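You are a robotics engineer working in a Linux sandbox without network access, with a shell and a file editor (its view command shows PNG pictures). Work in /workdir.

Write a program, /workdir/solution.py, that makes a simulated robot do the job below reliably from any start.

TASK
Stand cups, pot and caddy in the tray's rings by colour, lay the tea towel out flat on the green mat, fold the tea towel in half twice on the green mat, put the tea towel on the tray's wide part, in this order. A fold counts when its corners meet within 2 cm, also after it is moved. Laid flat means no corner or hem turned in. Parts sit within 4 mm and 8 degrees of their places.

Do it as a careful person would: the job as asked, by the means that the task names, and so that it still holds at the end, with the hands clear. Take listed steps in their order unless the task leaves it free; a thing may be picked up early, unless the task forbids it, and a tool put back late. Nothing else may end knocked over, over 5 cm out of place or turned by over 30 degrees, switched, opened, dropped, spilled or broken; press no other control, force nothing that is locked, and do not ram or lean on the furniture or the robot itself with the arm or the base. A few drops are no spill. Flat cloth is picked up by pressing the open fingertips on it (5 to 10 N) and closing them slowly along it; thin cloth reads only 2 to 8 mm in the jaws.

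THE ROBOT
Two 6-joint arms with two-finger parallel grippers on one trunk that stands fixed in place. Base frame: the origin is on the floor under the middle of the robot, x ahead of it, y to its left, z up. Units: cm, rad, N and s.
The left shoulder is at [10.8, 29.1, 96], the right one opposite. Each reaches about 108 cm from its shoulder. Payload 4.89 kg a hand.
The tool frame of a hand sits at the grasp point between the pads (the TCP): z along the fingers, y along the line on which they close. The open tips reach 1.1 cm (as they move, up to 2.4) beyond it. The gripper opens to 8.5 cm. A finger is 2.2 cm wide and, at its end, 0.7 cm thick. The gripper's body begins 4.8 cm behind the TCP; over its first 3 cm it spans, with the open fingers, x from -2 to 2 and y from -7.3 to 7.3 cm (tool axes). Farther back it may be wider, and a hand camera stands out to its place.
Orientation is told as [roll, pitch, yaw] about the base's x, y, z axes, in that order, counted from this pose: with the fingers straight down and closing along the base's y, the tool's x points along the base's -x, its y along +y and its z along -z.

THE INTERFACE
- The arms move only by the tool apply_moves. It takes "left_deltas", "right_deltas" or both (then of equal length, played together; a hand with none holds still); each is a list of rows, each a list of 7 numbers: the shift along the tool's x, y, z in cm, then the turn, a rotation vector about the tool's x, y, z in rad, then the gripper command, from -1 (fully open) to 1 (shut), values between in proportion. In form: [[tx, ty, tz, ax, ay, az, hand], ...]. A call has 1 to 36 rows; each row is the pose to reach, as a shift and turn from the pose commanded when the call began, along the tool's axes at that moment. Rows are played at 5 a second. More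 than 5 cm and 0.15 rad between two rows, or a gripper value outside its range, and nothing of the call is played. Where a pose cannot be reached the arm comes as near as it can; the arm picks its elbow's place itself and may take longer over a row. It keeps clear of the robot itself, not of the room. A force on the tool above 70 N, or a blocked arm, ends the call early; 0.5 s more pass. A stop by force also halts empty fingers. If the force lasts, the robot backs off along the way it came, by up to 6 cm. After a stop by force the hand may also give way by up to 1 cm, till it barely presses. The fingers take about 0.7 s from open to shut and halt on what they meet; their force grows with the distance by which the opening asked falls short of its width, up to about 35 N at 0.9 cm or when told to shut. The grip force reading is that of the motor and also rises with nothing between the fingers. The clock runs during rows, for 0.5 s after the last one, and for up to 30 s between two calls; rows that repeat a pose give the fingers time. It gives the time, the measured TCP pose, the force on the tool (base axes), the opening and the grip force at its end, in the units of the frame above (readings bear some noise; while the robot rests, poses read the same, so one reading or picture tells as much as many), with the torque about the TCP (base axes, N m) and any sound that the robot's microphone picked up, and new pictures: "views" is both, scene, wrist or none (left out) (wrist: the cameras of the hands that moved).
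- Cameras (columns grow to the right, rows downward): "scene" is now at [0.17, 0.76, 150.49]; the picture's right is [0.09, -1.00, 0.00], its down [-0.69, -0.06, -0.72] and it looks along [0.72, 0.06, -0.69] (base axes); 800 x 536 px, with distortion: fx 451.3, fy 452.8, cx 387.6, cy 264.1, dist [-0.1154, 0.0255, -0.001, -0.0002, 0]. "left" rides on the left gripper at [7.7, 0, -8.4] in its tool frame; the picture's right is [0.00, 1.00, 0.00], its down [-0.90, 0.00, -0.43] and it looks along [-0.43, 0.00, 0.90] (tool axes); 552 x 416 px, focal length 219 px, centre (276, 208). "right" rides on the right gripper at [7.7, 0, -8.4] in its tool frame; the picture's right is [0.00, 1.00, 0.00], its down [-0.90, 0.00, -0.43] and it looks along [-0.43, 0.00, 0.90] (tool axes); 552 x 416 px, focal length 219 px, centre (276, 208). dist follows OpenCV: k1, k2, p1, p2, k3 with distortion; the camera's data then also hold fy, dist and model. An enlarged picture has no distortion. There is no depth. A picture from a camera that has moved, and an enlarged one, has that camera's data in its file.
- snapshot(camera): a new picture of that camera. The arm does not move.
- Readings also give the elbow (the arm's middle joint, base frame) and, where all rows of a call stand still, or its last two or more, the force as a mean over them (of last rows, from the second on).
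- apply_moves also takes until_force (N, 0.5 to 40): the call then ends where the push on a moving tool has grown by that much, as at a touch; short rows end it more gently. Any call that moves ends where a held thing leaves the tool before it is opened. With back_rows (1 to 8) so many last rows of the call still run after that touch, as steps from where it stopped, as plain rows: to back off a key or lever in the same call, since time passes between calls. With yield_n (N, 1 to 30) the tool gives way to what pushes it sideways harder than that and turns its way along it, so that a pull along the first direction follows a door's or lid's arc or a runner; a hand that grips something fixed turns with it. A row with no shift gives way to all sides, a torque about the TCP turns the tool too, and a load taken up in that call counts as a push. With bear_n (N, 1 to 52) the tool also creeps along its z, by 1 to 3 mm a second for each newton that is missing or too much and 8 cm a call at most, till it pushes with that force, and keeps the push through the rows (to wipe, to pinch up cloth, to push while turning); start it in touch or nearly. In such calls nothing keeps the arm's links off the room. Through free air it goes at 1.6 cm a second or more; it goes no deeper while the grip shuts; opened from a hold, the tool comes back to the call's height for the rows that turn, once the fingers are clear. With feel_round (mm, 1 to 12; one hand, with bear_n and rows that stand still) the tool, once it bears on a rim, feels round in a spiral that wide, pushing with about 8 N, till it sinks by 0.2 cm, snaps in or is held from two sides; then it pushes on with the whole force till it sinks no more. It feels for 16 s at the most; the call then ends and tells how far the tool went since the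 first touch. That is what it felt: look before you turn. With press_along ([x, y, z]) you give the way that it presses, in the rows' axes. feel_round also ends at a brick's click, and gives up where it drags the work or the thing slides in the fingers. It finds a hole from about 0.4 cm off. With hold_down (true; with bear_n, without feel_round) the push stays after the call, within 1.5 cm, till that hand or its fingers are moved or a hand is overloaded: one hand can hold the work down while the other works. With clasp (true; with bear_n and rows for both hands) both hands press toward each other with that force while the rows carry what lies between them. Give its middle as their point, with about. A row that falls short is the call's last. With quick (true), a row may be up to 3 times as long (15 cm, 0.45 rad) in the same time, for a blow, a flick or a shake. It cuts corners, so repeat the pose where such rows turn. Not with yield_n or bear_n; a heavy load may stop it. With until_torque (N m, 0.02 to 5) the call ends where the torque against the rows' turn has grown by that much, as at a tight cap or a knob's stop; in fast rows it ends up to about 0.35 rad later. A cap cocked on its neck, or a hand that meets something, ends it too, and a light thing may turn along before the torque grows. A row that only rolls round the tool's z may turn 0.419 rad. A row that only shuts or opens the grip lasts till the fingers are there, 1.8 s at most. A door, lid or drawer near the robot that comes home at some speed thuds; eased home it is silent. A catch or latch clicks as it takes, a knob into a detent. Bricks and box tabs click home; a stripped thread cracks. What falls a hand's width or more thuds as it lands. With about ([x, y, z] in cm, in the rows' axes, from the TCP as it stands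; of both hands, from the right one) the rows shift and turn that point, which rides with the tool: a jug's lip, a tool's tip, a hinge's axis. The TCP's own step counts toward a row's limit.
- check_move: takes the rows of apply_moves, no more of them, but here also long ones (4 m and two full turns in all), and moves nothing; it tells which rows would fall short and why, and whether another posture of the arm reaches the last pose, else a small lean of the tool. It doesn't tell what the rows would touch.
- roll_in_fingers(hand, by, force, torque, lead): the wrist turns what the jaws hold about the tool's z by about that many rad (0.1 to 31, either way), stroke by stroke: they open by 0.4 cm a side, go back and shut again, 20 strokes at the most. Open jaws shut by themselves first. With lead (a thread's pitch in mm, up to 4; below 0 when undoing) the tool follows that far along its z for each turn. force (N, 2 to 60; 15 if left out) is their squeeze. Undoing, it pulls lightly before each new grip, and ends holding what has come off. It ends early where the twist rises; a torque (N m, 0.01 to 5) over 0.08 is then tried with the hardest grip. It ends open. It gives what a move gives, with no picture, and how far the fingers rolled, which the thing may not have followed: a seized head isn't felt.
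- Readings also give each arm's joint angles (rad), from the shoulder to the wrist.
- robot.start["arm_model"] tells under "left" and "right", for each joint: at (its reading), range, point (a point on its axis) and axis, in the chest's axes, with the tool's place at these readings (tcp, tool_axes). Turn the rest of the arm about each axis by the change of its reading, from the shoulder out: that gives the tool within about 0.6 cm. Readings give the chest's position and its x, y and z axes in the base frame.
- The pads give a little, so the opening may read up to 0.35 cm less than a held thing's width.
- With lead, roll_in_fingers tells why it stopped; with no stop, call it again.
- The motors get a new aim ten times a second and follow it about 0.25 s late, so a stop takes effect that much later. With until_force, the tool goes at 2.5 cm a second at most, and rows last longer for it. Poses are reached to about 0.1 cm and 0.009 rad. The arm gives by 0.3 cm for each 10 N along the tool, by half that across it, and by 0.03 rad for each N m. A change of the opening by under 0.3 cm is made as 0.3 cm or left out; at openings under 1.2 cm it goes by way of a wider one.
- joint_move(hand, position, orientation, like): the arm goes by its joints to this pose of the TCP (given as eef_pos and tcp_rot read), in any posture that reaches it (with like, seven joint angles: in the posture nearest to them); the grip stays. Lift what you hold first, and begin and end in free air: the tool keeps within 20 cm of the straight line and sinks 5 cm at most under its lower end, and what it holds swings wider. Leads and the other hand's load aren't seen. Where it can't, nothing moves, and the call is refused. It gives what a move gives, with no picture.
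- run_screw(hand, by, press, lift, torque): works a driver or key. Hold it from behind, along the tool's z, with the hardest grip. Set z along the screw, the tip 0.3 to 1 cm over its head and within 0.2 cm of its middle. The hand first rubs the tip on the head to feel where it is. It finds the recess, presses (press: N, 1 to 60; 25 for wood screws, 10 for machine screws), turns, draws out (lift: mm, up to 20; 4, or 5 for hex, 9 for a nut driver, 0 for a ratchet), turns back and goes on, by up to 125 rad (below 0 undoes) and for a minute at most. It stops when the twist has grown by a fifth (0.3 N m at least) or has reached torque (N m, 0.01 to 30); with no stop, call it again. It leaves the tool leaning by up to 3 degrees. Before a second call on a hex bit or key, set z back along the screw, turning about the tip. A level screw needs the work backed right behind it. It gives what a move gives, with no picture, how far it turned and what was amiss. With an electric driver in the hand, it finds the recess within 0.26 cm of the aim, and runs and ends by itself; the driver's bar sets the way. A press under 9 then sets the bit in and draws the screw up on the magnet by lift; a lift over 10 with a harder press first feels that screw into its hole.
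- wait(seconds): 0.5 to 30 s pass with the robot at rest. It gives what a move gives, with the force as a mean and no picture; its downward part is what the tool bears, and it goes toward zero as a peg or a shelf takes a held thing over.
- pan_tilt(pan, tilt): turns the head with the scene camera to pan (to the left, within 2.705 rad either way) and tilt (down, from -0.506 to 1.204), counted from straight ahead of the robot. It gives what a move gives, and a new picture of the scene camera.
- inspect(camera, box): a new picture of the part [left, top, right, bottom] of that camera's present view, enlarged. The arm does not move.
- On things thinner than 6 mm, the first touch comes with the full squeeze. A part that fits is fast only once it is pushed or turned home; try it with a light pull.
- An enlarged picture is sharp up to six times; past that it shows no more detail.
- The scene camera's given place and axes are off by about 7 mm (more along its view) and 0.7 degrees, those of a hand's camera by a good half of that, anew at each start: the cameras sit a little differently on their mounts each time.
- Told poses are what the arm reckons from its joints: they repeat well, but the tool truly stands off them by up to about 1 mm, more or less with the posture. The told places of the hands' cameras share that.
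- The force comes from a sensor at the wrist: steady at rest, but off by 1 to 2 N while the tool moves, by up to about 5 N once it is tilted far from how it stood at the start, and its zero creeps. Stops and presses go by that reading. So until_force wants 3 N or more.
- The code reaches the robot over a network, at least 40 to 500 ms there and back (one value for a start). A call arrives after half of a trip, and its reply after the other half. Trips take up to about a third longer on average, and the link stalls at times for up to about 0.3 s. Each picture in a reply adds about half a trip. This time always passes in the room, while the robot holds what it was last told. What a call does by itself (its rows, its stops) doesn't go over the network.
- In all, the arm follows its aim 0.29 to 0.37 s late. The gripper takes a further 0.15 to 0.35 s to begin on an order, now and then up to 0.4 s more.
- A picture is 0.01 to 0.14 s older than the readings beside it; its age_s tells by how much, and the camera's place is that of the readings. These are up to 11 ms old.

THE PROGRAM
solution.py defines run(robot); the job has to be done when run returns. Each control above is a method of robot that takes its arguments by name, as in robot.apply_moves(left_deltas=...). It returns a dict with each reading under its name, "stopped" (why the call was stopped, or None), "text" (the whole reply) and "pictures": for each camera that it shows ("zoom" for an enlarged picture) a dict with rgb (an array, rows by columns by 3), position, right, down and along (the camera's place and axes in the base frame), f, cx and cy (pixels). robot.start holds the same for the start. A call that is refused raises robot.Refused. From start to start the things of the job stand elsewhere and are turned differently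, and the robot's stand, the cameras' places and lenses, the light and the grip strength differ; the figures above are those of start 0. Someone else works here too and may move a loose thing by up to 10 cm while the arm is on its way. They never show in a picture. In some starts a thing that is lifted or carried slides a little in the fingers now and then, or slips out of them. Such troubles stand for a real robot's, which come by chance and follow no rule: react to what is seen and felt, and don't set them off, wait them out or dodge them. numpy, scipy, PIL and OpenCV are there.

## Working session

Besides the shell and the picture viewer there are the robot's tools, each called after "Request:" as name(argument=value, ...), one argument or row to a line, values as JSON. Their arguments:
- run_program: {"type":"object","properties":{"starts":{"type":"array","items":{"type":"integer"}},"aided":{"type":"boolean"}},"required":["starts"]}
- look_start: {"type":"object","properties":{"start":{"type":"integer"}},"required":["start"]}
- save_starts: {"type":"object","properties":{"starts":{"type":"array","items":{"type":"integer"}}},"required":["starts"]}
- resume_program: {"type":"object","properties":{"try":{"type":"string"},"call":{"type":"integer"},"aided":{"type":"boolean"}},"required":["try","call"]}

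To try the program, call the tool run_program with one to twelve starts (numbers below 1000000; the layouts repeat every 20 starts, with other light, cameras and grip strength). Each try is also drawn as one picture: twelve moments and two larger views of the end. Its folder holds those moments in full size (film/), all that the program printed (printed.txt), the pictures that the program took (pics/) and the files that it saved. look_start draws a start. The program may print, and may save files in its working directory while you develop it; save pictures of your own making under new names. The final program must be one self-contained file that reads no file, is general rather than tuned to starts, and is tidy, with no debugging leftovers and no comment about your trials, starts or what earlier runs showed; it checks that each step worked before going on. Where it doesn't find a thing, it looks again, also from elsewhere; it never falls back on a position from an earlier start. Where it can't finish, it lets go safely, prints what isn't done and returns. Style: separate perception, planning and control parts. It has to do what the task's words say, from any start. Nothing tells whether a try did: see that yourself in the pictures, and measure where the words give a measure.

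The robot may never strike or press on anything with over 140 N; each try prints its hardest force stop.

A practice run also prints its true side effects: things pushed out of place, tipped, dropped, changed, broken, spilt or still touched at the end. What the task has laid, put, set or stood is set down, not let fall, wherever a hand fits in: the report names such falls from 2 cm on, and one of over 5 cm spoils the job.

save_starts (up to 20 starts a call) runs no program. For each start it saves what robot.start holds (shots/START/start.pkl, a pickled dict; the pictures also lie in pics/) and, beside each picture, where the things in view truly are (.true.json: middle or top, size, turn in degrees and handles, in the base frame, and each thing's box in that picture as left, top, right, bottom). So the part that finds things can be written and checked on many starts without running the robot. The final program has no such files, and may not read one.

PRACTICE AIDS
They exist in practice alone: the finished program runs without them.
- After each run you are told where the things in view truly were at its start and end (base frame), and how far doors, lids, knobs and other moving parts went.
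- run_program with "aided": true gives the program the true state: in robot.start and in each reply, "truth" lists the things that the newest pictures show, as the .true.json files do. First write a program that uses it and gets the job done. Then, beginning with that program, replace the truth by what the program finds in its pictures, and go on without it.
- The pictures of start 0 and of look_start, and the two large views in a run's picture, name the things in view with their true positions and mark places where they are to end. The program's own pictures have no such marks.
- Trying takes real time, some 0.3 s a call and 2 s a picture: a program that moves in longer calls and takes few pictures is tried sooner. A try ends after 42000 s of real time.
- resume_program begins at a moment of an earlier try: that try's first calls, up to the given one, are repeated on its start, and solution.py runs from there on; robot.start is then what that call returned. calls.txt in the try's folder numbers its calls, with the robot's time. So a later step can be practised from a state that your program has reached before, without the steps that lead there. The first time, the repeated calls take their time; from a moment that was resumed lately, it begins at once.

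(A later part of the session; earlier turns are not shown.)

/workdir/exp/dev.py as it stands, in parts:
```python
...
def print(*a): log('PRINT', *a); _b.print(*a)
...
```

```bash
cd /workdir && cat src/72_tea_set.py
```

```text
# ======================================================================================
# The job: cups, pot and caddy into their rings
# ======================================================================================

@dataclass
class TeaSet:
    """The tray, the kind that each ring is meant for, and the things that were found."""
    table: Table
    tray: Tray
    kinds: list
    things: list
    towel_spots: np.ndarray

    def seated(self, ring):
        return next((thing for thing in self.things if thing.kind is self.kinds[ring] and thing.tilt < 0.1
                     and distance(thing.foot[:2], self.tray.seat(ring)[:2]) < 0.45), None)

    def missing(self, kind):
        return kind.count - sum(thing.kind is kind for thing in self.things)

    def others(self, thing):
        return [other for other in self.things if other is not thing]

    def obstacles_for(self, thing):
        return Obstacles(self.tray, self.others(thing), self.towel_spots,
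                         self.table.farthest_x, self.table.tray_side[1][1] + 3.0)

    @property
    def is_complete(self):
        return all(map(self.seated, range(4)))

    @property
    def loose(self):
        seated = [self.seated(ring) for ring in range(4)]
        return [thing for thing in self.things if thing not in seated]


def view_table(rig, middle, corners, variant):
    """Views of a part of the table from the head and from two places of the left hand."""
    swing = 0.35 * (0, 1, -1)[variant % 3]
    rig.park(["left"])
    views = [rig.look("scene", corners)]
    for aside, yaw in ((8.0, swing - 0.5), (-8.0, swing + 0.5)):
        rig.go("left", rig.arms["left"].viewpoint(middle + (0, aside, 0), 40.0, yaw, 0.15))
        views.append(rig.look("left"))
    return views


def view_tray_side(rig, table, variant):
    corners = table.mat.centre + list(itertools.product((-28.0, 30.0), (15.0, 69.0)))
    middle = table.mat.centre + ((-6.0, 38.0), (0.0, 42.0), (-11.0, 34.0))[variant % 3]
    return view_table(rig, at_height(middle, table.z), at_height(corners, table.z), variant)


def seek_missing(rig, tea_set, views, region):
    """Looks from close by at the places in a region where missing things may stand or lie."""
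    def looked_at(guess):
        close_views = []
        for pose in close_viewpoints(rig.arms["left"], guess, tea_set.obstacles_for(None)):
            rig.go("left", pose)
            close_views.append(rig.look("left"))
        return find_pose(views + close_views, guess, tea_set.tray)

    for kind in filter(tea_set.missing, KINDS):
        found = []
        for guess in find_likely(views, kind, region, tea_set.tray, tea_set.things):
            found = apart(found + [looked_at(guess)])
            if sum(thing.score > 0.58 for thing in found) >= tea_set.missing(kind):
                break
        for thing in found:
            if tea_set.missing(kind) and thing.score > 0.46 and not thing.overlaps(tea_set.things):
                tea_set.things.append(thing)


def survey_tea_set(rig, table, variant, known=None):
    """Finds the tray and the things. Rings that things hide keep the kinds known before."""
    views = view_tray_side(rig, table, variant)
    tray, fit = refine_tray(views, known.tray, known.things) if known else (None, 0.0)
    tray = tray if fit > 0.5 else find_tray(views, *table.tray_side, table.z)
    kinds = tray and (known.kinds if known else ring_kinds(views, tray))
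    if not kinds:
        raise Trouble("the tray and its rings were not found")
    tea_set = TeaSet(table, tray, kinds, find_standing(views, table.things_side, tray),
                     stripe_spots(views[0], *table.clear_of_wall(*table.tray_side), table.z + 2.0))
    if known and replace(tea_set, tray=known.tray).is_complete:
        tea_set.tray = known.tray
    seek_missing(rig, tea_set, views, table.things_side)
    if variant % 3 == 2 and any(map(tea_set.missing, KINDS)):
        views = view_table(rig, at_height(table.mat.centre, table.z), at_height(table.mat.corners(4.0), table.z), 0)
        seek_missing(rig, tea_set, views, table.other_side)
    return tea_set


def holds_thing(rig, kind):
    return rig.asked["left"] + 0.15 < rig.opening("left") < 2 * kind.radius + 0.2


def pick_up(rig, carry):
    """Looks at the thing from close by, grips it and lifts it to the carrying height."""
    def raised(height):
        return drawn_up(carry.grasp.pose(thing, carry.pick_spin), height)

    thing, name, width = carry.thing, carry.thing.kind.name, 2 * carry.thing.kind.radius
    rise = carry.obstacles.carried(thing).foot[2] - thing.foot[2]
    rig.preset(["left"], width + PICK_GAP)
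    rig.go("left", raised(rise))
    view = rig.look("left")
    seen = refine_place([view], thing, 1.0)
    if seen.score < 0.25 or colour_share([view], seen)[0] < 0.15:
        raise Trouble(f"the {name} is no longer where it was")
    thing.foot = seen.foot
    if rig.go_until_touch("left", raised(min(rise, 5.0)), raised(0.0), pace=0.5, force=6.0):
        raise Trouble(f"the fingers met something above the {name}")
    rig.grip(["left"], width - SQUEEZE)
    if not holds_thing(rig, thing.kind):
        raise Trouble(f"the {name} is not between the fingers")
    rig.carries_thing = True
    rig.go("left", raised(rise), pace=2.0)


def sight_ring(rig, tea_set, carry):
    """Notes from the hand's camera how the thing sits in the jaws and where the tray stands."""
    view, pose = rig.look("left"), rig.pose("left")
    held = refine_held(view, carry.grasp.held(carry.thing.kind, pose), pose.axes[:, 1])
    if held.score > 0.45:
        carry.grasp = Grasp.seen(held, pose)
    tray, fit = refine_tray([view], tea_set.tray, tea_set.others(carry.thing) + [held], reach=0.6)
    if fit < 0.35:
        raise Trouble("the tray is no longer where it was")
    tea_set.tray = tray


def lower_into_ring(rig, tea_set, carry, ring):
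    """Steers the held thing over its ring by sight and lowers it till it stands on the floor."""
    def over_seat(above):
        return carry.grasp.pose(Thing(kind, tea_set.tray.seat(ring) + above * UP, UP), carry.goal_spin)

    def height():
        return carry.grasp.held(kind, rig.pose("left")).foot[2] - tea_set.tray.floor_z

    kind, arm = carry.thing.kind, rig.arms["left"]
    sight_ring(rig, tea_set, carry)
    crowding = carry.obstacles.crowding(*arm.shape_at(over_seat(0.4), 2 * kind.radius - 0.2))
    if crowding == math.inf or not arm.reaches(over_seat(0.0), 0.3):
        raise Trouble(f"the {kind.name} has shifted in the fingers")
    for _ in range(2):
        rig.go("left", over_seat(6.0), over_seat(1.9), pace=1.5)
        sight_ring(rig, tea_set, carry)
        rig.go_until_touch("left", over_seat(1.3), over_seat(-1.6), pace=0.2)
        if height() > 0.22:
            rig.feel_for_hole("left")
        if height() < 0.35 and holds_thing(rig, kind):
            return
    raise Trouble(f"the {kind.name} does not go into its ring")


def lower_onto_ground(rig, carry):
    rig.go_until_touch("left", carry.grasp.pose(carry.goal.moved(-0.5 * UP), carry.goal_spin), pace=0.4)


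def let_go_of(rig, kind):
    rig.grip(["left"], 2 * kind.radius + RELEASE_GAP)
    rig.go("left", drawn_up(rig.pose("left"), CARRY_HEIGHT - Tray.FLOOR), pace=2.0)


def carry_out(rig, carry, lower):
    """Picks a thing up, brings it over its goal, lowers it and lets go; or else puts it back."""
    pick_up(rig, carry)
    try:
        rig.go("left", *carry.path(rig.arms["left"])[1:], pace=STEADY)
        lower()
    except Trouble:
        if holds_thing(rig, carry.thing.kind):
            path = carry.way_back.path(rig.arms["left"])
            rig.rise(["left"], path[0].position[2])
            rig.go("left", *path[1:], pace=STEADY)
            lower_onto_ground(rig, carry.way_back)
            let_go_of(rig, carry.thing.kind)
        raise
    let_go_of(rig, carry.thing.kind)


def fill_ring(rig, tea_set, ring):
    """Brings a loose thing of the ring's kind into the ring, the handiest one unless one has tipped
    over. Tells whether it could."""
    goal = Thing(tea_set.kinds[ring], tea_set.tray.seat(ring), UP)
    things = [thing for thing in tea_set.loose if thing.kind is goal.kind]
    carry = cheapest(plan_carry(rig.arms["left"], thing, goal, tea_set.obstacles_for(thing))
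                     for thing in [thing for thing in things if thing.tilt > 0.1] or things)
    if carry:
        carry_out(rig, carry, lambda: lower_into_ring(rig, tea_set, carry, ring))
        carry.thing.foot, carry.thing.axis = tea_set.tray.seat(ring), UP
    return carry is not None


def make_way(rig, tea_set, ring):
    """Takes aside onto the mat whatever keeps a ring from being filled: a thing that blocks it or
    has tipped over, else a neighbour of the wanted thing, else that thing itself."""
    def remoteness(thing):
        places = [tea_set.tray.seat(ring)] + [other.middle for other in wanted if other is not thing]
        return min(min(distance(thing.middle[:2], place[:2]) for place in places) + 2.0 * (thing not in loose),
                   5.0 if thing.tilt > 0.1 else 9.5 if thing in wanted else math.inf)

    table, kind, loose = tea_set.table, tea_set.kinds[ring], tea_set.loose
    wanted = [thing for thing in loose if thing.kind is kind]
    spots = np.array([table.near_x, table.left_y]) + list(itertools.product((10, 18, 26), (-6, -12)))
    for thing in sorted(tea_set.things if wanted else [], key=remoteness):
        carry = remoteness(thing) < 10.0 and plan_aside(rig.arms["left"], thing, spots,
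                                                        tea_set.obstacles_for(thing))
        if carry:
            return carry_out(rig, carry, lambda: lower_onto_ground(rig, carry))
    raise Trouble(f"no {kind.name} was found within reach")


def seat_tea_set(rig, table, tea_set=None):
    """Fills the rings until a fresh look shows each thing in its own; returns that look."""
    cleared_for = None
    for attempt in range(16):
        try:
            tea_set = survey_tea_set(rig, table, attempt, tea_set)
            if tea_set.is_complete:
                return tea_set
            empty = [ring for ring in ring_order(rig.arms["left"], tea_set.tray)
                     if not tea_set.seated(ring)]
            for ring in sorted(empty, key=lambda ring: ring != cleared_for):
                if not fill_ring(rig, tea_set, ring):
                    make_way(rig, tea_set, ring)
                    cleared_for = ring
                    break
        except Trouble as trouble:
            print(f"Looking again: {trouble}.")
            rig.grip(["left"], min(max(rig.opening("left"), 2 * CUP.radius) + RELEASE_GAP, FULLY_OPEN))
        rig.rise(["left"], table.z + 22)
        rig.preset(["left"], FULLY_OPEN)
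    raise Trouble("not all of the cups, pot and caddy could be stood in their rings")
```

```bash
cd /workdir; cp -r src tmp/src_ctx23; awk 'length>105 {print FILENAME":"FNR": "length": "$0}' src/*.py; python3 - <<'EOF'
import ast,re,collections
src=open('/workdir/solution.py').read(); t=ast.parse(src)
words=collections.Counter(re.findall(r'[A-Za-z_]\w*',src))
names=set()
for n in ast.walk(t):
    if isinstance(n,(ast.FunctionDef,ast.ClassDef)): names.add(n.name)
    if isinstance(n,ast.Name) and isinstance(n.ctx,ast.Store): names.add(n.id)
    if isinstance(n,ast.Attribute) and isinstance(n.ctx,ast.Store): names.add(n.attr)
    if isinstance(n,ast.arg): names.add(n.arg)
    if isinstance(n,ast.alias): names.add(n.asname or n.name)
print('once:',[n for n in names if words[n]==1])
for f in ast.walk(t):
    if isinstance(f,ast.FunctionDef):
        loads={n.id for n in ast.walk(f) if isinstance(n,ast.Name) and isinstance(n.ctx,ast.Load)}
        st={n.id for n in ast.walk(f) if isinstance(n,ast.Name) and isinstance(n.ctx,ast.Store)}|{a.arg for a in f.args.args}
        un=st-loads-{'_','self','cls'}
        if un: print(f.name,un)
EOF
cat src/00_head.py src/70_table.py
```

```text
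src/22_mat.py:42: 108:     return Rectangle(ends.mean(axis=1) @ axes, axes[0], *size) if np.allclose(size, MAT_SIZE, 0.2) else None
src/26_things.py:78: 106:         ends = kind.tops if camera_height > kind.height else kind.profile[:1] if camera_height < 0 else ()
src/26_things.py:227: 106:         colours, seen = view.sample(view.rgb, np.vstack([thing.middle, 0.85 * rim + 0.15 * thing.middle]))
src/26_things.py:284: 107:     return judged(settled(views, by_score(judged(refine_pose(fine, guess)) for guess in guesses)[0], tray))
src/26_things.py:345: 110:     leans = [tilt * at_height(heading(step * math.pi / 5), 0.0) for tilt in (0.2, 0.33) for step in range(10)]
src/26_things.py:346: 117:     guesses = by_score(best_shifted(edge_maps, upright.moved(0.0, lean), square_of_shifts(0.8, 0.1, (0.2, 0.4, 0.6)))
src/40_reach.py:77: 106:         return self.placing(CAMERA_PLACE + standoff * CAMERA_AIM, target, yaw, tilt * heading(yaw) + lean)
src/42_grasps.py:38: 113:         axes = turn(thing.tilt * unit(np.cross(UP, thing.axis))) @ Pose(UP, spin, self.lean * heading(spin)).axes
src/42_grasps.py:124: 108:             spots, pose = np.vstack([np.linspace(first, via, 16), np.linspace(via, last, 16)]), pose_at(via)
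src/42_grasps.py:126: 108:             free = arm.reaches(pose) and self.obstacles.crowding(*arm.shape_at(pose, FULLY_OPEN)) < math.inf
src/42_grasps.py:132: 108:         return [start, pose_at(min((first + last) / 2 + square_of_shifts(18.0, 3.0)[:, :2], key=cost)), end]
src/42_grasps.py:163: 111:             Carry(thing, goal, obstacles, grasp, first, last, 0.5 * shallow + a + b + 0.06 * abs(first - last))
src/42_grasps.py:188: 109:     standing, lying = (Thing.around(thing.kind, at_height(spot, 0.0), axis).lifted_to(obstacles.tray.table_z)
src/60_rig.py:63: 107:                 self.row(bases[hand], rows[hand][index], openings[index] if openings else self.asked[hand])
src/72_tea_set.py:17: 106:         return next((thing for thing in self.things if thing.kind is self.kinds[ring] and thing.tilt < 0.1
src/72_tea_set.py:91: 116:         views = view_table(rig, at_height(table.mat.centre, table.z), at_height(table.mat.corners(4.0), table.z), 0)
src/72_tea_set.py:203: 111:         return min(min(distance(thing.middle[:2], place[:2]) for place in places) + 2.0 * (thing not in loose),
src/74_towel.py:16: 109:         return TowelView(rig.look(camera, at_height(frame.corners(), table.z)), table.mat, table.z, is_green)
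once: []
"""Sets a tea tray: cups, pot and caddy go into their rings, then the tea towel is spread on
the green mat, folded in half twice and laid on the tray's wide part.

Parts: geometry, perception, planning, control, and the job's steps. Units are cm, rad and N,
in the robot's base frame.
"""
import contextlib
import functools
import itertools
import math
from dataclasses import dataclass, replace

import cv2
import numpy as np
from scipy import ndimage, optimize
from scipy.spatial.transform import Rotation



# ======================================================================================
# The job: getting to know the table
# ======================================================================================

@dataclass
class Table:
    z: float
    mat: Rectangle
    edge_x: float = None

    @property
    def clear_z(self):
        """The height at which a hand passes over everything on the table."""
        return self.z + 13.0

    @property
    def near_x(self):
        return self.mat.centre[0] - self.mat.width / 2

    @property
    def farthest_x(self):
        """How far ahead a raised hand may go: the window sill juts out over the table's back."""
        return self.mat.centre[0] + self.mat.width / 2 - 3.0

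    @property
    def left_y(self):
        return self.mat.centre[1] + self.mat.length / 2

    @property
    def tray_side(self):
        """The corners of the region that holds the tray, the things and the heaped towel."""
        return self.mat.centre + (-32.0, 0.0), self.mat.centre + (32.0, 75.0)

    @property
    def things_side(self):
        """The part of that region which is the table's own top."""
        return self.mat.centre + (-31.0, 0.0), self.mat.centre + (31.0, 68.0)

    @property
    def other_side(self):
        return self.mat.centre + (-34.0, -50.0), self.mat.centre + (34.0, 0.0)

    def clear_of_wall(self, low, high):
        """The part of a region in which the wall's colour can't be taken for the towel's."""
        limit = self.mat.centre + (22.0, 68.0)
        return np.minimum(low, limit - 10.0), np.minimum(high, limit)


def locate_mat(rig, variant):
    """The table with its rough height, and the head's view of it."""
    place = ((60.0, -15.0), (68.0, -35.0), (62.0, 0.0))[variant % 3]
    rig.move({"left": [PARKED["left"]], "right": [Pose(at_height(place, 108.0))]})
    from_hand = rig.look("right")
    rig.park(HANDS)
    if variant:
        rig.turn_head(0.15 * (-1) ** variant, 0.8)
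    from_head = rig.look("scene")
    z = guess_table_height(from_head, from_hand)
    mat = z and find_mat(from_head, z)
    if not mat:
        raise Trouble("the green mat was not found")
    return Table(z, mat), from_head


def touch_table(rig, table):
    """The table's exact height, felt with the fingertips on the mat."""
    def tip_at(z):
        return Pose.placing(tip_reach(3.0) * UP, at_height(table.mat.point(-0.3, 0.4), z), 0.0, (0, 0))

    rig.preset(["right"], 3.0)
    rig.go("right", tip_at(max(table.z + 15, rig.tip("right")[2] - 15)))
    if not rig.go_until_touch("right", tip_at(table.z - 10), pace=0.45):
        raise Trouble("the table was not felt under the mat")
    z = rig.tip("right")[2]
    rig.rise(["right"], z + 15)
    return z


def calibrate_cameras(rig, table, variant):
    """Finds each camera's colour cast and true mounting, and with them the exact table."""
    targets = {"right": table.mat.point(-0.4, 0.45), "left": table.mat.point(0.75, 0.4)}
    pictures = {hand: [] for hand in targets}
    rig.preset(HANDS, FULLY_OPEN)
    for standoff, yaw, tilt in ((36, 1.1, -0.15), (30, 0.4, 0.4), (44, 0.0, 0.0), (38, -1.1, -0.1)):
        rig.move({hand: [rig.arms[hand].viewpoint(at_height(target, table.z), standoff + 2 * variant,
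                                                  yaw, tilt)] for hand, target in targets.items()})
        for hand in targets:
            pictures[hand].append(rig.picture(hand))
    rig.park(HANDS)
    pictures["scene"] = [rig.picture("scene", at_height(table.mat.corners(3.0), table.z))]
    mat = table.mat
    for camera, shots in pictures.items():
        opening = FULLY_OPEN if camera in HANDS else None
        white = colour_cast([View(shot, opening=opening) for shot in shots], mat, table.z)
        mount, mat, misfit = calibrate_mount(shots, white, opening, mat, table.z)
        if misfit > 1.0:
            raise Trouble(f"the {camera} camera does not show the mat's edges clearly")
        rig.whites[camera], rig.mounts[camera] = white, mount
    edge_x = table_edge_x([rig.view("right", shot) for shot in pictures["right"]], mat, table.z)
    if edge_x is None:
        raise Trouble("the table's near edge was not found")
    return Table(table.z, mat, edge_x)


def measure_table(rig):
    """Finds the table and the mat and calibrates the cameras; from other places if need be."""
    for variant in range(4):
        try:
            table, view = locate_mat(rig, variant)
            table.z = touch_table(rig, table)
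            table.mat = find_mat(view, table.z) or table.mat
            return calibrate_cameras(rig, table, variant)
        except Trouble as trouble:
            print(f"Looking again: {trouble}.")
            rig.rise(HANDS, PARKED["right"].position[2])
    raise Trouble("the table and the mat could not be measured")
```

```bash
cd /workdir && cat src/22_mat.py src/24_outlines.py src/26_things.py
```

```text
# ======================================================================================
# Perception: the mat, which also serves to calibrate the hand cameras
# ======================================================================================

WORKSPACE = (np.array([30.0, -75.0]), np.array([125.0, 75.0]))
MAT_SIZE, MAT_TINT = np.array([54.0, 52.0]), np.array([0.79, 1.0, 0.885])


def guess_table_height(first, second):
    """The height at which two views agree best about where the green mat lies."""
    def agreement(z):
        tops = [TopView(view, *WORKSPACE, z, 1.0) for view in (first, second)]
        both = tops[0].seen & tops[1].seen
        a, b = (is_green(top.rgb) & both for top in tops)
        return (a & b).sum() / ((a | b).sum() + 100)

    heights = np.arange(55.0, 92.0, 0.5)
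    scores = [agreement(z) for z in heights]
    return float(heights[np.argmax(scores)]) if max(scores) > 0.5 else None


def find_mat(view, z):
    """The mat's outline, or None. `along` is the side that runs to the robot's left."""
    top = TopView(view, *WORKSPACE, z, 0.4)
    patch = heaviest_patch(opened(closed(is_green(top.rgb) & top.seen, 1), 10))
    if patch.sum() * top.cell ** 2 < 1200:
        return None
    rough = Rectangle.around(top.grid[opened(patch, 25) if opened(patch, 25).any() else patch])
    along = max((rough.along, left_of(rough.along)), key=lambda axis: abs(axis[1]))
    axes = np.array([along, left_of(along)]) * np.sign(along[1])
    local = top.grid[patch] @ axes.T
    ends = []
    for axis in (0, 1):
        lanes = np.rint(local[:, 1 - axis]).astype(int)
        labels, names = lanes - lanes.min() + 1, np.unique(lanes - lanes.min() + 1)
        ends.append([np.median(extreme(local[:, axis], labels, names))
                     for extreme in (ndimage.minimum, ndimage.maximum)])
    ends = np.array(ends)
    size = ends[:, 1] - ends[:, 0] + top.cell
    return Rectangle(ends.mean(axis=1) @ axes, axes[0], *size) if np.allclose(size, MAT_SIZE, 0.2) else None


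def mat_border(mat, step=0.7):
    """Points along the mat's four sides, with their outward normals and side numbers."""
    points, normals, sides = [], [], []
    corners = mat.corners()
    for side, (start, end) in enumerate(zip(corners, np.roll(corners, -1, axis=0))):
        shares = np.arange(2.0, distance(start, end) - 2.0, step) / distance(start, end)
        points += list(start + shares[:, None] * (end - start))
        normals += [-left_of(unit(end - start))] * len(shares)
        sides += [side] * len(shares)
    return np.array(points), np.array(normals), np.array(sides)


def colour_cast(views, mat, z):
    """A camera's colour cast, from the white table top round the mat; where that is overexposed,
    from the mat itself."""
    def colours_at(offsets):
        spots = at_height([points + offset * normals for offset in offsets], z)
        samples = [view.sample(view.raw, spots) for view in views]
        return np.float32(np.concatenate([values[seen] for values, seen in samples]))

    points, normals, _ = mat_border(mat)
    whites = colours_at((1.5, 2.2, 3.0, 4.0))
    whites = whites[whites.min(axis=1) > 0.6 * np.percentile(np.append(whites.min(axis=1), 115), 90)]
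    unclipped = whites[whites.max(axis=1) < 245]
    if len(unclipped) < max(30, len(whites) / 3):
        unclipped = colours_at((-3.0, -6.0)) / MAT_TINT
    if len(unclipped) == 0:
        return rough_cast(views[0].raw)
    return np.median(unclipped / unclipped.mean(axis=1, keepdims=True), axis=0)


def table_edge_x(views, mat, z):
    """Where the bright table top ends before the mat, or None; from views from above the table."""
    offsets, ends = np.arange(0.8, 10.0, 0.05), []
    lanes = np.array([mat.point(along, 1) for along in np.linspace(-0.9, 0.9, 30)])
    lines = lanes[:, None] - offsets[:, None] * AHEAD
    for view in views:
        colours, seen = view.sample(view.rgb, at_height(lines, z))
        darker = (colours[..., 2] < 0.8 * colours[:, :1, 2]) | ~seen
        for line, end, shown in zip(lines, np.argmax(darker, axis=1), seen):
            if end > 0 and shown[end] and view.position[0] > line[end, 0]:
                ends.append(line[end, 0])
    return float(np.median(ends)) if len(ends) > 10 else None


def mat_edge_pixels(view, mat, z, reach):
    """Pixels where a view shows the step from mat to table, with their side numbers."""
    points, normals, sides = mat_border(mat)
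    offsets = np.arange(-reach - 0.6, reach + 0.6, 0.05)
    lines = points[:, None] + offsets[:, None] * normals[:, None]
    colours, seen = view.sample(view.rgb, at_height(lines, z))
    rise = ndimage.gaussian_filter1d(colours[..., 0], 2.0, axis=1, order=1)
    peak = np.argmax(rise[:, 12:-12], axis=1) + 12
    rows = np.arange(len(points))
    inner, outer = colours[rows, peak - 12], colours[rows, peak + 12]
    good = (seen.all(axis=1) & is_green(inner) & ~is_green(outer)
            & (outer[:, 0] > 1.4 * inner[:, 0]))
    near_peak = np.abs(np.arange(len(offsets)) - peak[:, None]) <= 8
    weights = np.maximum(rise - 0.3 * rise[rows, peak, None], 0) * near_peak + 1e-9
    found = points + normals * (weights @ offsets / weights.sum(axis=1))[:, None]
    return view.project(at_height(found[good], z))[0], sides[good]


def calibrate_mount(pictures, white, opening, mat, z):
    """How a camera truly sits, from its pictures of the mat's edges.

    Returns its shift and turn, the mat's outline (refined if there are several pictures), and
    the typical misfit in pixels. How far blur shifts the edges is fitted along with them.
    """
    doubt = 2.0 if len(pictures) > 1 else 1e-3
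    spread = np.array([0.5] * 3 + [0.008] * 3 + [0.2, doubt, doubt, 0.02 * doubt])

    def outline_after(change):
        return Rectangle(mat.centre + change[7:9], heading(angle_of(mat.along) + change[9]),
                         *MAT_SIZE)

    def misfits(change, edges):
        corners, parts = at_height(outline_after(change).corners(), z), []
        for picture, (pixels, sides) in zip(pictures, edges):
            view = View(picture, change[:6])
            lines = np.cross(corners - view.position, np.roll(corners, -1, 0) - view.position)
            lines = lines @ view.axes
            lines /= np.linalg.norm(lines[:, :2], axis=1, keepdims=True)
            parts.append((at_height(pixels - view.centre, view.focal[0]) * lines[sides]).sum(axis=1))
        return np.concatenate(parts) - change[6]

    change = np.zeros(len(spread))
    for reach, scale in ((4.0, 2.0), (1.5, 0.7), (0.5, 0.3)):
        edges = [mat_edge_pixels(View(picture, change[:6], white, opening), outline_after(change),
                                 z, reach) for picture in pictures]
        change = optimize.least_squares(lambda c: np.r_[misfits(c, edges), 0.3 * c / spread],
                                        change, loss="soft_l1", f_scale=scale, x_scale=spread).x
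    rest = np.abs(misfits(change, edges))
    return change[:6], outline_after(change), np.median(rest) if len(rest) > 80 else math.inf


# ======================================================================================
# Perception: matching the outlines of known shapes to a picture's edges
# ======================================================================================

class Edges:
    """The colour edges of a view, blurred to about `grain` cm at the distance of `near`."""

    def __init__(self, view, near, grain):
        self.view = view
        self.pixels_per_cm = view.focal[0] / distance(view.position, near)
        blur = max(0.8, grain * self.pixels_per_cm)
        smooth = cv2.GaussianBlur(np.log(view.rgb + 25.0), (0, 0), max(0.8, blur / 2))
        dx, dy = (cv2.Sobel(smooth, cv2.CV_32F, *order) for order in ((1, 0), (0, 1)))
        tensor = np.dstack([(dx * dx + dy * dy).sum(axis=2), (dx * dx - dy * dy).sum(axis=2),
                            2 * (dx * dy).sum(axis=2)])
        self.tensor = cv2.GaussianBlur(tensor, (0, 0), blur / 2)
        noise = 1.5 * np.median(self.tensor[..., 0]) + 1e-4
        self.direction = np.float32(self.tensor[..., 1:] / (self.tensor[..., :1] + noise))

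    def normals(self, points, tangents):
        step = self.view.project(points + 0.05 * tangents)[0] - self.view.project(points)[0]
        step /= np.maximum(np.linalg.norm(step, axis=-1, keepdims=True), 1e-9)
        return np.stack([-step[..., 1], step[..., 0]], axis=-1)

    @staticmethod
    def doubled(normals):
        x, y = normals[..., 0], normals[..., 1]
        return np.stack([x * x - y * y, 2 * x * y], axis=-1)

    def agreement(self, points, tangents, shifts):
        """For each shift of an outline: summed edge agreement, and how many points are seen."""
        wanted = self.doubled(self.normals(points, tangents))
        found, seen = self.view.sample(self.direction, points + shifts[:, None])
        return ((found * wanted).sum(axis=-1) * seen).sum(axis=-1), seen.sum(axis=-1)

    def nearest(self, points, tangents, reach):
        """The strongest edge within reach across each outline point: pixel, normal, weight."""
        pixels, seen = self.view.project(points)
        normals = self.normals(points, tangents)
        offsets = np.linspace(-1, 1, 25) * max(reach * self.pixels_per_cm, 1.5)
        lines = np.float32(pixels[:, None] + offsets[:, None] * normals[:, None])
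        wanted = self.doubled(normals)[:, None]
        across = (cv2.remap(self.tensor, lines, None, cv2.INTER_CUBIC)[..., 1:] * wanted).sum(-1)
        aligned = (cv2.remap(self.direction, lines, None, cv2.INTER_LINEAR) * wanted).sum(-1)
        peaks = (across >= np.roll(across, 1, axis=1)) & (across >= np.roll(across, -1, axis=1))
        peaks[:, [0, -1]] = False
        merit = peaks * np.maximum(across, 0) ** 0.25 * (1.2 - (offsets / offsets[-1]) ** 2)
        rows, best = np.arange(len(points)), np.argmax(merit, axis=1)
        weights = np.maximum(aligned[rows, best], 0) * peaks[rows, best] * seen
        return lines[rows, best], normals, weights


def best_agreement(edge_maps, outline_in, shifts):
    """Mean agreement (-1 to 1) of an outline over several views, for each shift."""
    total, count = np.zeros(len(shifts)), np.zeros(len(shifts))
    for edges in edge_maps:
        points, tangents = outline_in(edges.view)
        if len(points):
            agreement, seen = edges.agreement(points, tangents, shifts)
            total += agreement / len(points)
            count += seen / len(points)
    return total / np.maximum(count, 0.6 * len(edge_maps))


def fit_outline(edge_maps, outline_in, moved, pose, reaches):
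    """Refines a pose. outline_in(view, pose) gives the outline's points and tangents there,
    and moved(points, pose, change) the same points after a small change of the pose."""
    pose = np.array(pose, float)
    for reach in reaches:
        matches = []
        for edges in edge_maps:
            points, tangents = outline_in(edges.view, pose)
            if len(points):
                matches.append((edges, points, *edges.nearest(points, tangents, reach)))

        def misfits(change):
            parts = [weights / edges.pixels_per_cm * (normals * (
                edges.view.project(moved(points, pose, change))[0] - pixels)).sum(axis=1)
                for edges, points, pixels, normals, weights in matches]
            return np.concatenate(parts + [0.02 * change])

        pose = pose + optimize.least_squares(misfits, np.zeros(len(pose)), loss="cauchy",
                                             f_scale=reach / 4).x
    return pose


def square_to(axis):
    """Two directions that are square to an axis and to each other."""
    first = unit(np.cross(axis, np.eye(3)[np.argmin(np.abs(axis))]))
    return np.array([first, np.cross(axis, first)])


def circles(foot, axis, rounds, count):
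    """Points and tangents of circles round an axis, each given by its height and radius."""
    angles = np.arange(count) * 2 * math.pi / count
    outward = np.stack([np.cos(angles), np.sin(angles)], axis=1) @ square_to(axis)
    points = [foot + height * axis + radius * outward for height, radius in rounds]
    return np.reshape(points, (-1, 3)), np.tile(np.cross(axis, outward), (len(rounds), 1))


def silhouette(view, cloud, count):
    """Points and tangents along the outer outline of a convex cloud of points."""
    local = (cloud - view.position) @ view.axes
    if local[:, 2].min() < 1:
        return np.zeros((0, 3)), np.zeros((0, 3))
    flat = np.float32(1000 * local[:, :2] / local[:, 2:])
    order = cv2.convexHull(flat, returnPoints=False)[:, 0]
    order = np.append(order, order[0])
    travelled = np.r_[0, np.cumsum(np.linalg.norm(np.diff(flat[order], axis=0), axis=1))]
    stations = (np.arange(count) + 0.5) * travelled[-1] / count
    piece = np.searchsorted(travelled, stations) - 1
    share = (stations - travelled[piece]) / np.diff(travelled)[piece]
    steps = np.diff(cloud[order], axis=0)[piece]
    return (cloud[order[piece]] + share[:, None] * steps,
            steps / np.linalg.norm(steps, axis=1, keepdims=True))


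def joined(outlines):
    return tuple(np.concatenate(part) for part in zip(*outlines))


def directions(count):
    """Directions that are evenly spread over all of space."""
    heights, angles = 1 - (2 * np.arange(count) + 1) / count, np.arange(count) * math.pi * (3 - 5 ** 0.5)
    return at_height(np.sqrt(1 - heights ** 2)[:, None] * heading(angles).T, heights)


def square_of_shifts(reach, step, heights=(0.0,)):
    line = np.arange(-reach, reach + step / 2, step)
    return np.array(list(itertools.product(line, line, heights)))


# ======================================================================================
# Perception: cups, pot, caddy and tray
# ======================================================================================

@dataclass(frozen=True)
class Kind:
    """A round thing: its body's profile, the circles seen on its top and the bands round its
    flank, all as (height, radius)."""
    name: str
    count: int
    has_colour: object
    height: float
    profile: tuple
    tops: tuple
    bands: tuple = ()

    @property
    def radius(self):
        return max(radius for _, radius in self.profile)


CUP = Kind("cup", 2, is_green, 5.2, ((0, 2.05), (0.6, 2.22), (2, 2.65), (3.5, 2.76), (5.13, 2.8)),
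           ((5.13, 2.8), (5.13, 2.48)))
POT = Kind("pot", 1, is_white, 5.7,
           ((0, 2.33), (0.8, 2.55), (1.7, 2.68), (2.6, 2.72), (4.24, 2.62), (4.7, 1.6), (4.95, 0.5)),
           ((4.24, 2.62), (5.45, 0.61)), ((3.93, 2.58),))
CADDY = Kind("caddy", 1, is_red, 5.7, ((0, 2.33), (4.9, 2.45), (5.68, 2.45)),
             ((5.68, 2.45),), ((4.25, 2.45),))
KINDS = (CUP, POT, CADDY)


@dataclass(eq=False)
class Thing:
    """Its axis points from foot to top; the score (up to 1) tells how well it fits the pictures."""
    kind: Kind
    foot: np.ndarray
    axis: np.ndarray
    score: float = 0.0

    @classmethod
    def around(cls, kind, middle, axis):
< truncated lines 314-341 >
... and a turn about its middle."""
        return Thing.around(self.kind, self.middle + shift, turn(rotation_vector) @ self.axis)

    def outline(self, view):
        """Points and tangents of the edges that a camera sees on it."""
        kind, camera_height = self.kind, (view.position - self.foot) @ self.axis
        parts = [silhouette(view, self.body, 40)]
        ends = kind.tops if camera_height > kind.height else kind.profile[:1] if camera_height < 0 else ()
        parts += [circles(self.foot, self.axis, [end], round(8 * end[1]) + 4) for end in ends]
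        points, tangents = circles(self.foot, self.axis, kind.bands, 32)
        facing = np.cross(tangents, self.axis) @ unit(view.position - self.middle) > 0.6
        return joined(parts + [(points[facing], tangents[facing])])


@dataclass
class Tray:
    """The tray; `yaw` points from its rings to its wide part."""
    centre: np.ndarray
    yaw: float
    table_z: float

    HALF, WALL, HEIGHT, FLOOR = 14.2, 0.6, 1.95, 0.6
    RING_ROW, RING_PITCH, RING_HEIGHT, RING_RADII = 10.16, 6.8, 1.32, (2.51, 2.96)
    DIVIDER = (6.17, 6.67)

    @property
    def floor_z(self):
        return self.table_z + self.FLOOR

    @property
    def footprint(self):
        return Rectangle(self.centre, heading(self.yaw), 2 * self.HALF, 2 * self.HALF)

    @property
    def wide_part(self):
        inner, divider = self.HALF - self.WALL, self.DIVIDER[0]
        return Rectangle(self.centre + (inner - divider) / 2 * heading(self.yaw),
                         left_of(heading(self.yaw)), 2 * inner, inner + divider)

    def seat(self, ring):
        """The middle of a ring's floor."""
        ahead = heading(self.yaw)
        return at_height(self.centre - self.RING_ROW * ahead
                         + (ring - 1.5) * self.RING_PITCH * left_of(ahead), self.floor_z)

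    def room_to_walls(self, points):
        """How far points are from the walls and the row of rings, seen from above."""
        return np.maximum(-self.footprint.margin(points), self.wide_part.margin(points))

    def ground_at(self, xy):
        return self.floor_z if self.footprint.margin(xy) > 0 else self.table_z

    def outline(self, fine=True):
        """The top edges of rings and walls, or only their middle lines."""
        def edges_of(pair):
            return pair if fine else [np.mean(pair)]

        ahead = at_height(heading(self.yaw), 0.0)
        aside = np.cross(UP, ahead)
        top = at_height(self.centre, self.table_z + self.HEIGHT)
        rounds = [(self.RING_HEIGHT - self.FLOOR, radius) for radius in edges_of(self.RING_RADII)]
        parts = [circles(self.seat(ring), UP, rounds, 24) for ring in range(4)]
        walls = [(sign * offset * out, run) for out, run in ((ahead, aside), (aside, ahead))
                 for sign in (-1, 1) for offset in edges_of((self.HALF - self.WALL, self.HALF))]
        walls += [(-offset * ahead, aside) for offset in edges_of(self.DIVIDER)]
        stations = np.linspace(-12, 12, 14)[:, None]
        parts += [(top + middle + stations * run, np.tile(run, (14, 1))) for middle, run in walls]
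        return joined(parts)


def hidden_by(view, points, things):
    """Which points lie behind any of the things, as a camera sees them."""
    hidden = np.zeros(len(points), bool)
    for thing in things:
        for centre in thing.foot + np.arange(0.0, thing.kind.height + 0.6)[:, None] * thing.axis:
            share = (centre[2] - points[:, 2]) / (view.position[2] - points[:, 2])
            crossing = points + share[:, None] * (view.position - points)
            near = np.linalg.norm(crossing - centre, axis=1) < thing.kind.radius + 0.3
            hidden |= near & (share > 0)
    return hidden


def refine_tray(views, tray, things=(), reach=0.8):
    """The tray's exact pose near a guess, and how well it fits (0 to 1)."""
    def posed(pose):
        return Tray(pose[:2], pose[2] / 10, tray.table_z)

    def outline_in(view, pose):
        points, tangents = posed(pose).outline()
        shown = ~hidden_by(view, points, things) & view.project(points)[1]
        return points[shown], tangents[shown]

    def moved(points, pose, change):
        pivot = at_height(pose[:2], 0.0)
        return (points - pivot) @ turn(change[2] / 10 * UP).T + pivot + at_height(change, 0.0)

    def best_near(edge_maps, pose, span, step):
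        shifts, options = square_of_shifts(span, step), []
        for twist in np.arange(-span, span + step / 2, step):
            scores = best_agreement(edge_maps, lambda view: outline_in(view, pose + twist * UP),
                                    shifts)
            options.append((scores.max(), pose + shifts[np.argmax(scores)] + twist * UP))
        return max(options, key=lambda option: option[0])

    edge_maps = [Edges(view, at_height(tray.centre, tray.table_z), 0.05) for view in views]
    pose = best_near(edge_maps, np.r_[tray.centre, 10 * tray.yaw], reach, 0.1)[1]
    pose = fit_outline(edge_maps, outline_in, moved, pose, (0.18, 0.12))
    return posed(pose), best_near(edge_maps, pose, 0.0, 1.0)[0]


def find_tray(views, low, high, z):
    """The tray within a region, or None."""
    tops = [TopView(view, low, high, z + 1.2, 0.5) for view in views]
    wood = np.mean([np.float32(is_wood(top.rgb) & top.seen) for top in tops], axis=0)
    inside, around = disc(27), disc(42) - np.pad(disc(36), 6)
    density = (cv2.filter2D(wood, -1, inside / inside.sum(), borderType=cv2.BORDER_CONSTANT)
               - cv2.filter2D(wood, -1, around / around.sum(), borderType=cv2.BORDER_CONSTANT) / 2)
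    centre = tops[0].place(np.unravel_index(np.argmax(density), density.shape))
    edge_maps = [Edges(view, at_height(centre, z), 0.4) for view in views]
    shifts, options = square_of_shifts(6.0, 0.5), []
    for yaw in np.radians(np.arange(0, 360, 3)):
        outline = Tray(centre, yaw, z).outline(fine=False)
        scores = best_agreement(edge_maps, lambda view: outline, shifts)
        options.append((scores.max(), Tray(centre + shifts[np.argmax(scores), :2], yaw, z)))
    tray, fit = refine_tray(views, max(options, key=lambda option: option[0])[1])
    return tray if fit > 0.35 else None


def ring_kinds(views, tray):
    """The kind of thing whose colour each ring's floor has; None if they don't make the set."""
    votes = np.zeros((4, len(KINDS)))
    for view, ring in itertools.product(views, range(4)):
        colours, seen = view.sample(view.rgb, tray.seat(ring) + square_of_shifts(1.0, 0.5))
        votes[ring] += [(kind.has_colour(colours) & seen).sum() for kind in KINDS]
    kinds = [KINDS[index] for index in np.argmax(votes, axis=1)]
    return kinds if all(kinds.count(kind) == kind.count for kind in KINDS) else None


def colour_share(views, thing, shifts=np.zeros((1, 3))):
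    """How much of a thing's flank has its kind's colour in the views, for each shift of it."""
    matching, shown = np.zeros(len(shifts)), np.zeros(len(shifts))
    for view in views:
        aside = unit(np.cross(thing.axis, view.position - thing.middle))
        spots = np.array([thing.foot + 1.6 * np.cross(aside, thing.axis) + step * aside + z * thing.axis
                          for step in (-1.2, 0.0, 1.2) for z in (2.0, 3.3)])
        colours, seen = view.sample(view.rgb, spots[:, None] + shifts)
        matching += (thing.kind.has_colour(colours) & seen).sum(axis=0)
        shown += seen.sum(axis=0)
    return matching / np.maximum(shown, 6)


def colour_fill(views, thing):
    """How much of the inside of a thing's outline has its kind's colour in the views."""
    matching, shown = 0, 0
    for view in views:
        rim = silhouette(view, thing.body, 24)[0]
        colours, seen = view.sample(view.rgb, np.vstack([thing.middle, 0.85 * rim + 0.15 * thing.middle]))
        matching, shown = matching + (thing.kind.has_colour(colours) & seen).sum(), shown + seen.sum()
    return matching / max(shown, 24)


def best_shifted(edge_maps, thing, shifts):
    """The thing at that of the shifts at which it fits best."""
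    scores = best_agreement(edge_maps, thing.outline, shifts)
    return replace(thing.moved(shifts[np.argmax(scores)]), score=float(scores.max()))


def by_score(things):
    return sorted(things, key=lambda thing: -thing.score)


def fit_thing(edge_maps, thing, freedoms, reaches):
    """Fits a thing to the edges by motions that combine the freedoms (rows of shift and turn)."""
    def posed(amounts):
        return thing.moved(*np.split(amounts @ freedoms, 2))

    def moved(points, amounts, change):
        middle, (shift, rotation) = posed(amounts).middle, np.split(change @ freedoms, 2)
        return middle + shift + (points - middle) @ turn(rotation).T

    amounts = fit_outline(edge_maps, lambda view, amounts: posed(amounts).outline(view), moved,
                          np.zeros(len(freedoms)), reaches)
    return best_shifted(edge_maps, posed(amounts), np.zeros((1, 3)))


def refine_place(views, thing, reach):
    """A thing's exact place near a guess that has its height and its axis right."""
    edge_maps = [Edges(view, thing.foot, 0.06) for view in views]
    return fit_thing(edge_maps, best_shifted(edge_maps, thing, square_of_shifts(reach, 0.1)),
                     np.eye(6)[:2], (0.2, 0.12))


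def refine_pose(edge_maps, thing):
    """A thing's exact place and axis near a guess."""
    return fit_thing(edge_maps, thing, np.diag([1, 1, 1, 0.3, 0.3, 0.3]), (0.3, 0.2, 0.12))


def find_pose(views, rough, tray):
    """The exact pose, whichever way up, of a thing whose middle is roughly known.

    Its score is lowered if its colour doesn't fill its outline or if it can't be resting there.
    """
    def judged(thing):
        clearance = thing.body[:, 2].min() - tray.ground_at(thing.middle)
        belief = min(colour_fill(views, thing) / 0.75, 1.0) * (-0.8 < clearance < 3.5)
        return replace(thing, score=thing.score * belief)

    coarse, fine = ([Edges(view, rough.middle, grain) for view in views] for grain in (0.18, 0.06))
    shifts = square_of_shifts(1.2, 0.4, (-0.8, -0.4, 0.0, 0.4, 0.8))
    guesses = by_score(best_shifted(coarse, Thing.around(rough.kind, rough.middle, axis), shifts)
                       for axis in directions(200))[:5]
    guesses += [best_shifted(coarse, Thing.around(rough.kind, guess.middle, -guess.axis), shifts)
                for guess in guesses[:2]]
    return judged(settled(views, by_score(judged(refine_pose(fine, guess)) for guess in guesses)[0], tray))


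def refine_held(view, meant, closing):
    """The exact pose of a thing in the jaws. It may have slid down, and swung about their line;
    the farther, the plainer that has to show."""
    def best_of(edge_maps, guesses, ways, *steps):
        shifts = np.array(list(itertools.product(*steps))) @ ways
        return by_score(best_shifted(edge_maps, guess, shifts) for guess in guesses)

    def belief(thing):
        return (thing.score - 0.07 * distance(thing.middle, meant.middle)
                - 0.25 * distance(thing.axis, meant.axis) - 0.08 * (thing in swung))

    coarse, fine = ([Edges(view, meant.foot, grain)] for grain in (0.12, 0.06))
    ways = np.array([closing, UP, np.cross(closing, UP)])
    freedoms = np.block([[ways, np.zeros((3, 3))], [np.zeros(3), 0.3 * closing]])
    slid = [best_of(fine, [meant], ways[:2], np.arange(-0.4, 0.41, 0.1), np.arange(low, 0.61, 0.1))[0]
            for low in (-0.4, -2.6)]
    swung = best_of(coarse, [meant.moved(0.0, swing * closing) for swing in np.arange(-1.0, 1.01, 0.1)],
                    ways[1:], np.arange(-3.6, 0.61, 0.2), np.arange(-2.0, 2.01, 0.2))
    swung = [fit_thing(fine, guess, freedoms, (0.2, 0.12)) for guess in swung[:3] + slid[:1]]
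    return max([fit_thing(fine, guess, freedoms[:2], (0.2, 0.12)) for guess in slid] + swung, key=belief)


def search_poses(views, models, shifts, region, tray):
    """Rough poses in a region at which any of the models fits, the likeliest first.

    The models rest at the origin; they are tried at the shifts round the points of a grid.
    """
    (low, high), block, found = region, np.ptp(shifts[:, 0]), []
    edge_maps = [Edges(view, at_height((low + high) / 2, tray.table_z), 0.22) for view in views]
    for xy in itertools.product(*(np.arange(a + block / 2, b, block) for a, b in zip(low, high))):
        for model in models:
            thing = model.moved(at_height(xy, tray.ground_at(xy)))
            likely = shifts[colour_share(views, thing, shifts) > 0.45]
            if len(likely):
                found.append(best_shifted(edge_maps, thing, likely))
    return apart(found)[:models[0].kind.count + 4]


def apart(things):
    """The things by falling score, without those that overlap a better one."""
    kept = []
    for thing in by_score(things):
        if not thing.overlaps(kept):
            kept.append(thing)
    return kept


def settled(views, thing, tray):
    """The thing exactly upright on the ground, unless the views plainly show that it leans."""
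    foot = at_height(thing.middle, tray.ground_at(thing.middle))
    upright = refine_place(views, Thing(thing.kind, foot, UP), 0.8)
    leans = thing.tilt > 0.13 and thing.score > upright.score + 0.05 + 0.06 * min(thing.tilt, 1.2)
    return thing if leans else upright


def fit_leaning(views, upright):
    """The best fit for a thing that seems upright if it were leaning, as it does on a rim."""
    edge_maps = [Edges(view, upright.middle, 0.06) for view in views]
    leans = [tilt * at_height(heading(step * math.pi / 5), 0.0) for tilt in (0.2, 0.33) for step in range(10)]
    guesses = by_score(best_shifted(edge_maps, upright.moved(0.0, lean), square_of_shifts(0.8, 0.1, (0.2, 0.4, 0.6)))
                       for lean in leans)
    return by_score(refine_pose(edge_maps, guess) for guess in guesses[:2])[0]


def find_standing(views, region, tray):
    """The cups, pot and caddy that are plainly seen standing in a region."""
    roughs = [rough for kind in KINDS for rough in search_poses(
        views, [Thing(kind, np.zeros(3), UP)], square_of_shifts(2.4, 0.3), region, tray)]
    found = apart(refine_place(views, rough, 0.8) for rough in roughs)
    found = [settled(views, fit_leaning(views, thing), tray) for thing in found if thing.score > 0.45]
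    found = [thing for thing in by_score(found) if thing.score > 0.52 and thing.tilt < 0.3]
    return [thing for kind in KINDS
            for thing in [other for other in found if other.kind is kind][:kind.count]]


def find_likely(views, kind, region, tray, known):
    """Poses, whichever way up, in which a missing thing may be; the likeliest first."""
    models = [Thing.around(kind, kind.radius * UP, axis) for axis in (UP, *directions(36)[2:18])]
    roughs = search_poses(views, models, square_of_shifts(3.2, 0.4, (0.0, 0.8)), region, tray)
    found = [find_pose(views, rough, tray) for rough in roughs if not rough.overlaps(known)]
    return [thing for thing in apart(found) if thing.score > 0.3 and not thing.overlaps(known)]
```

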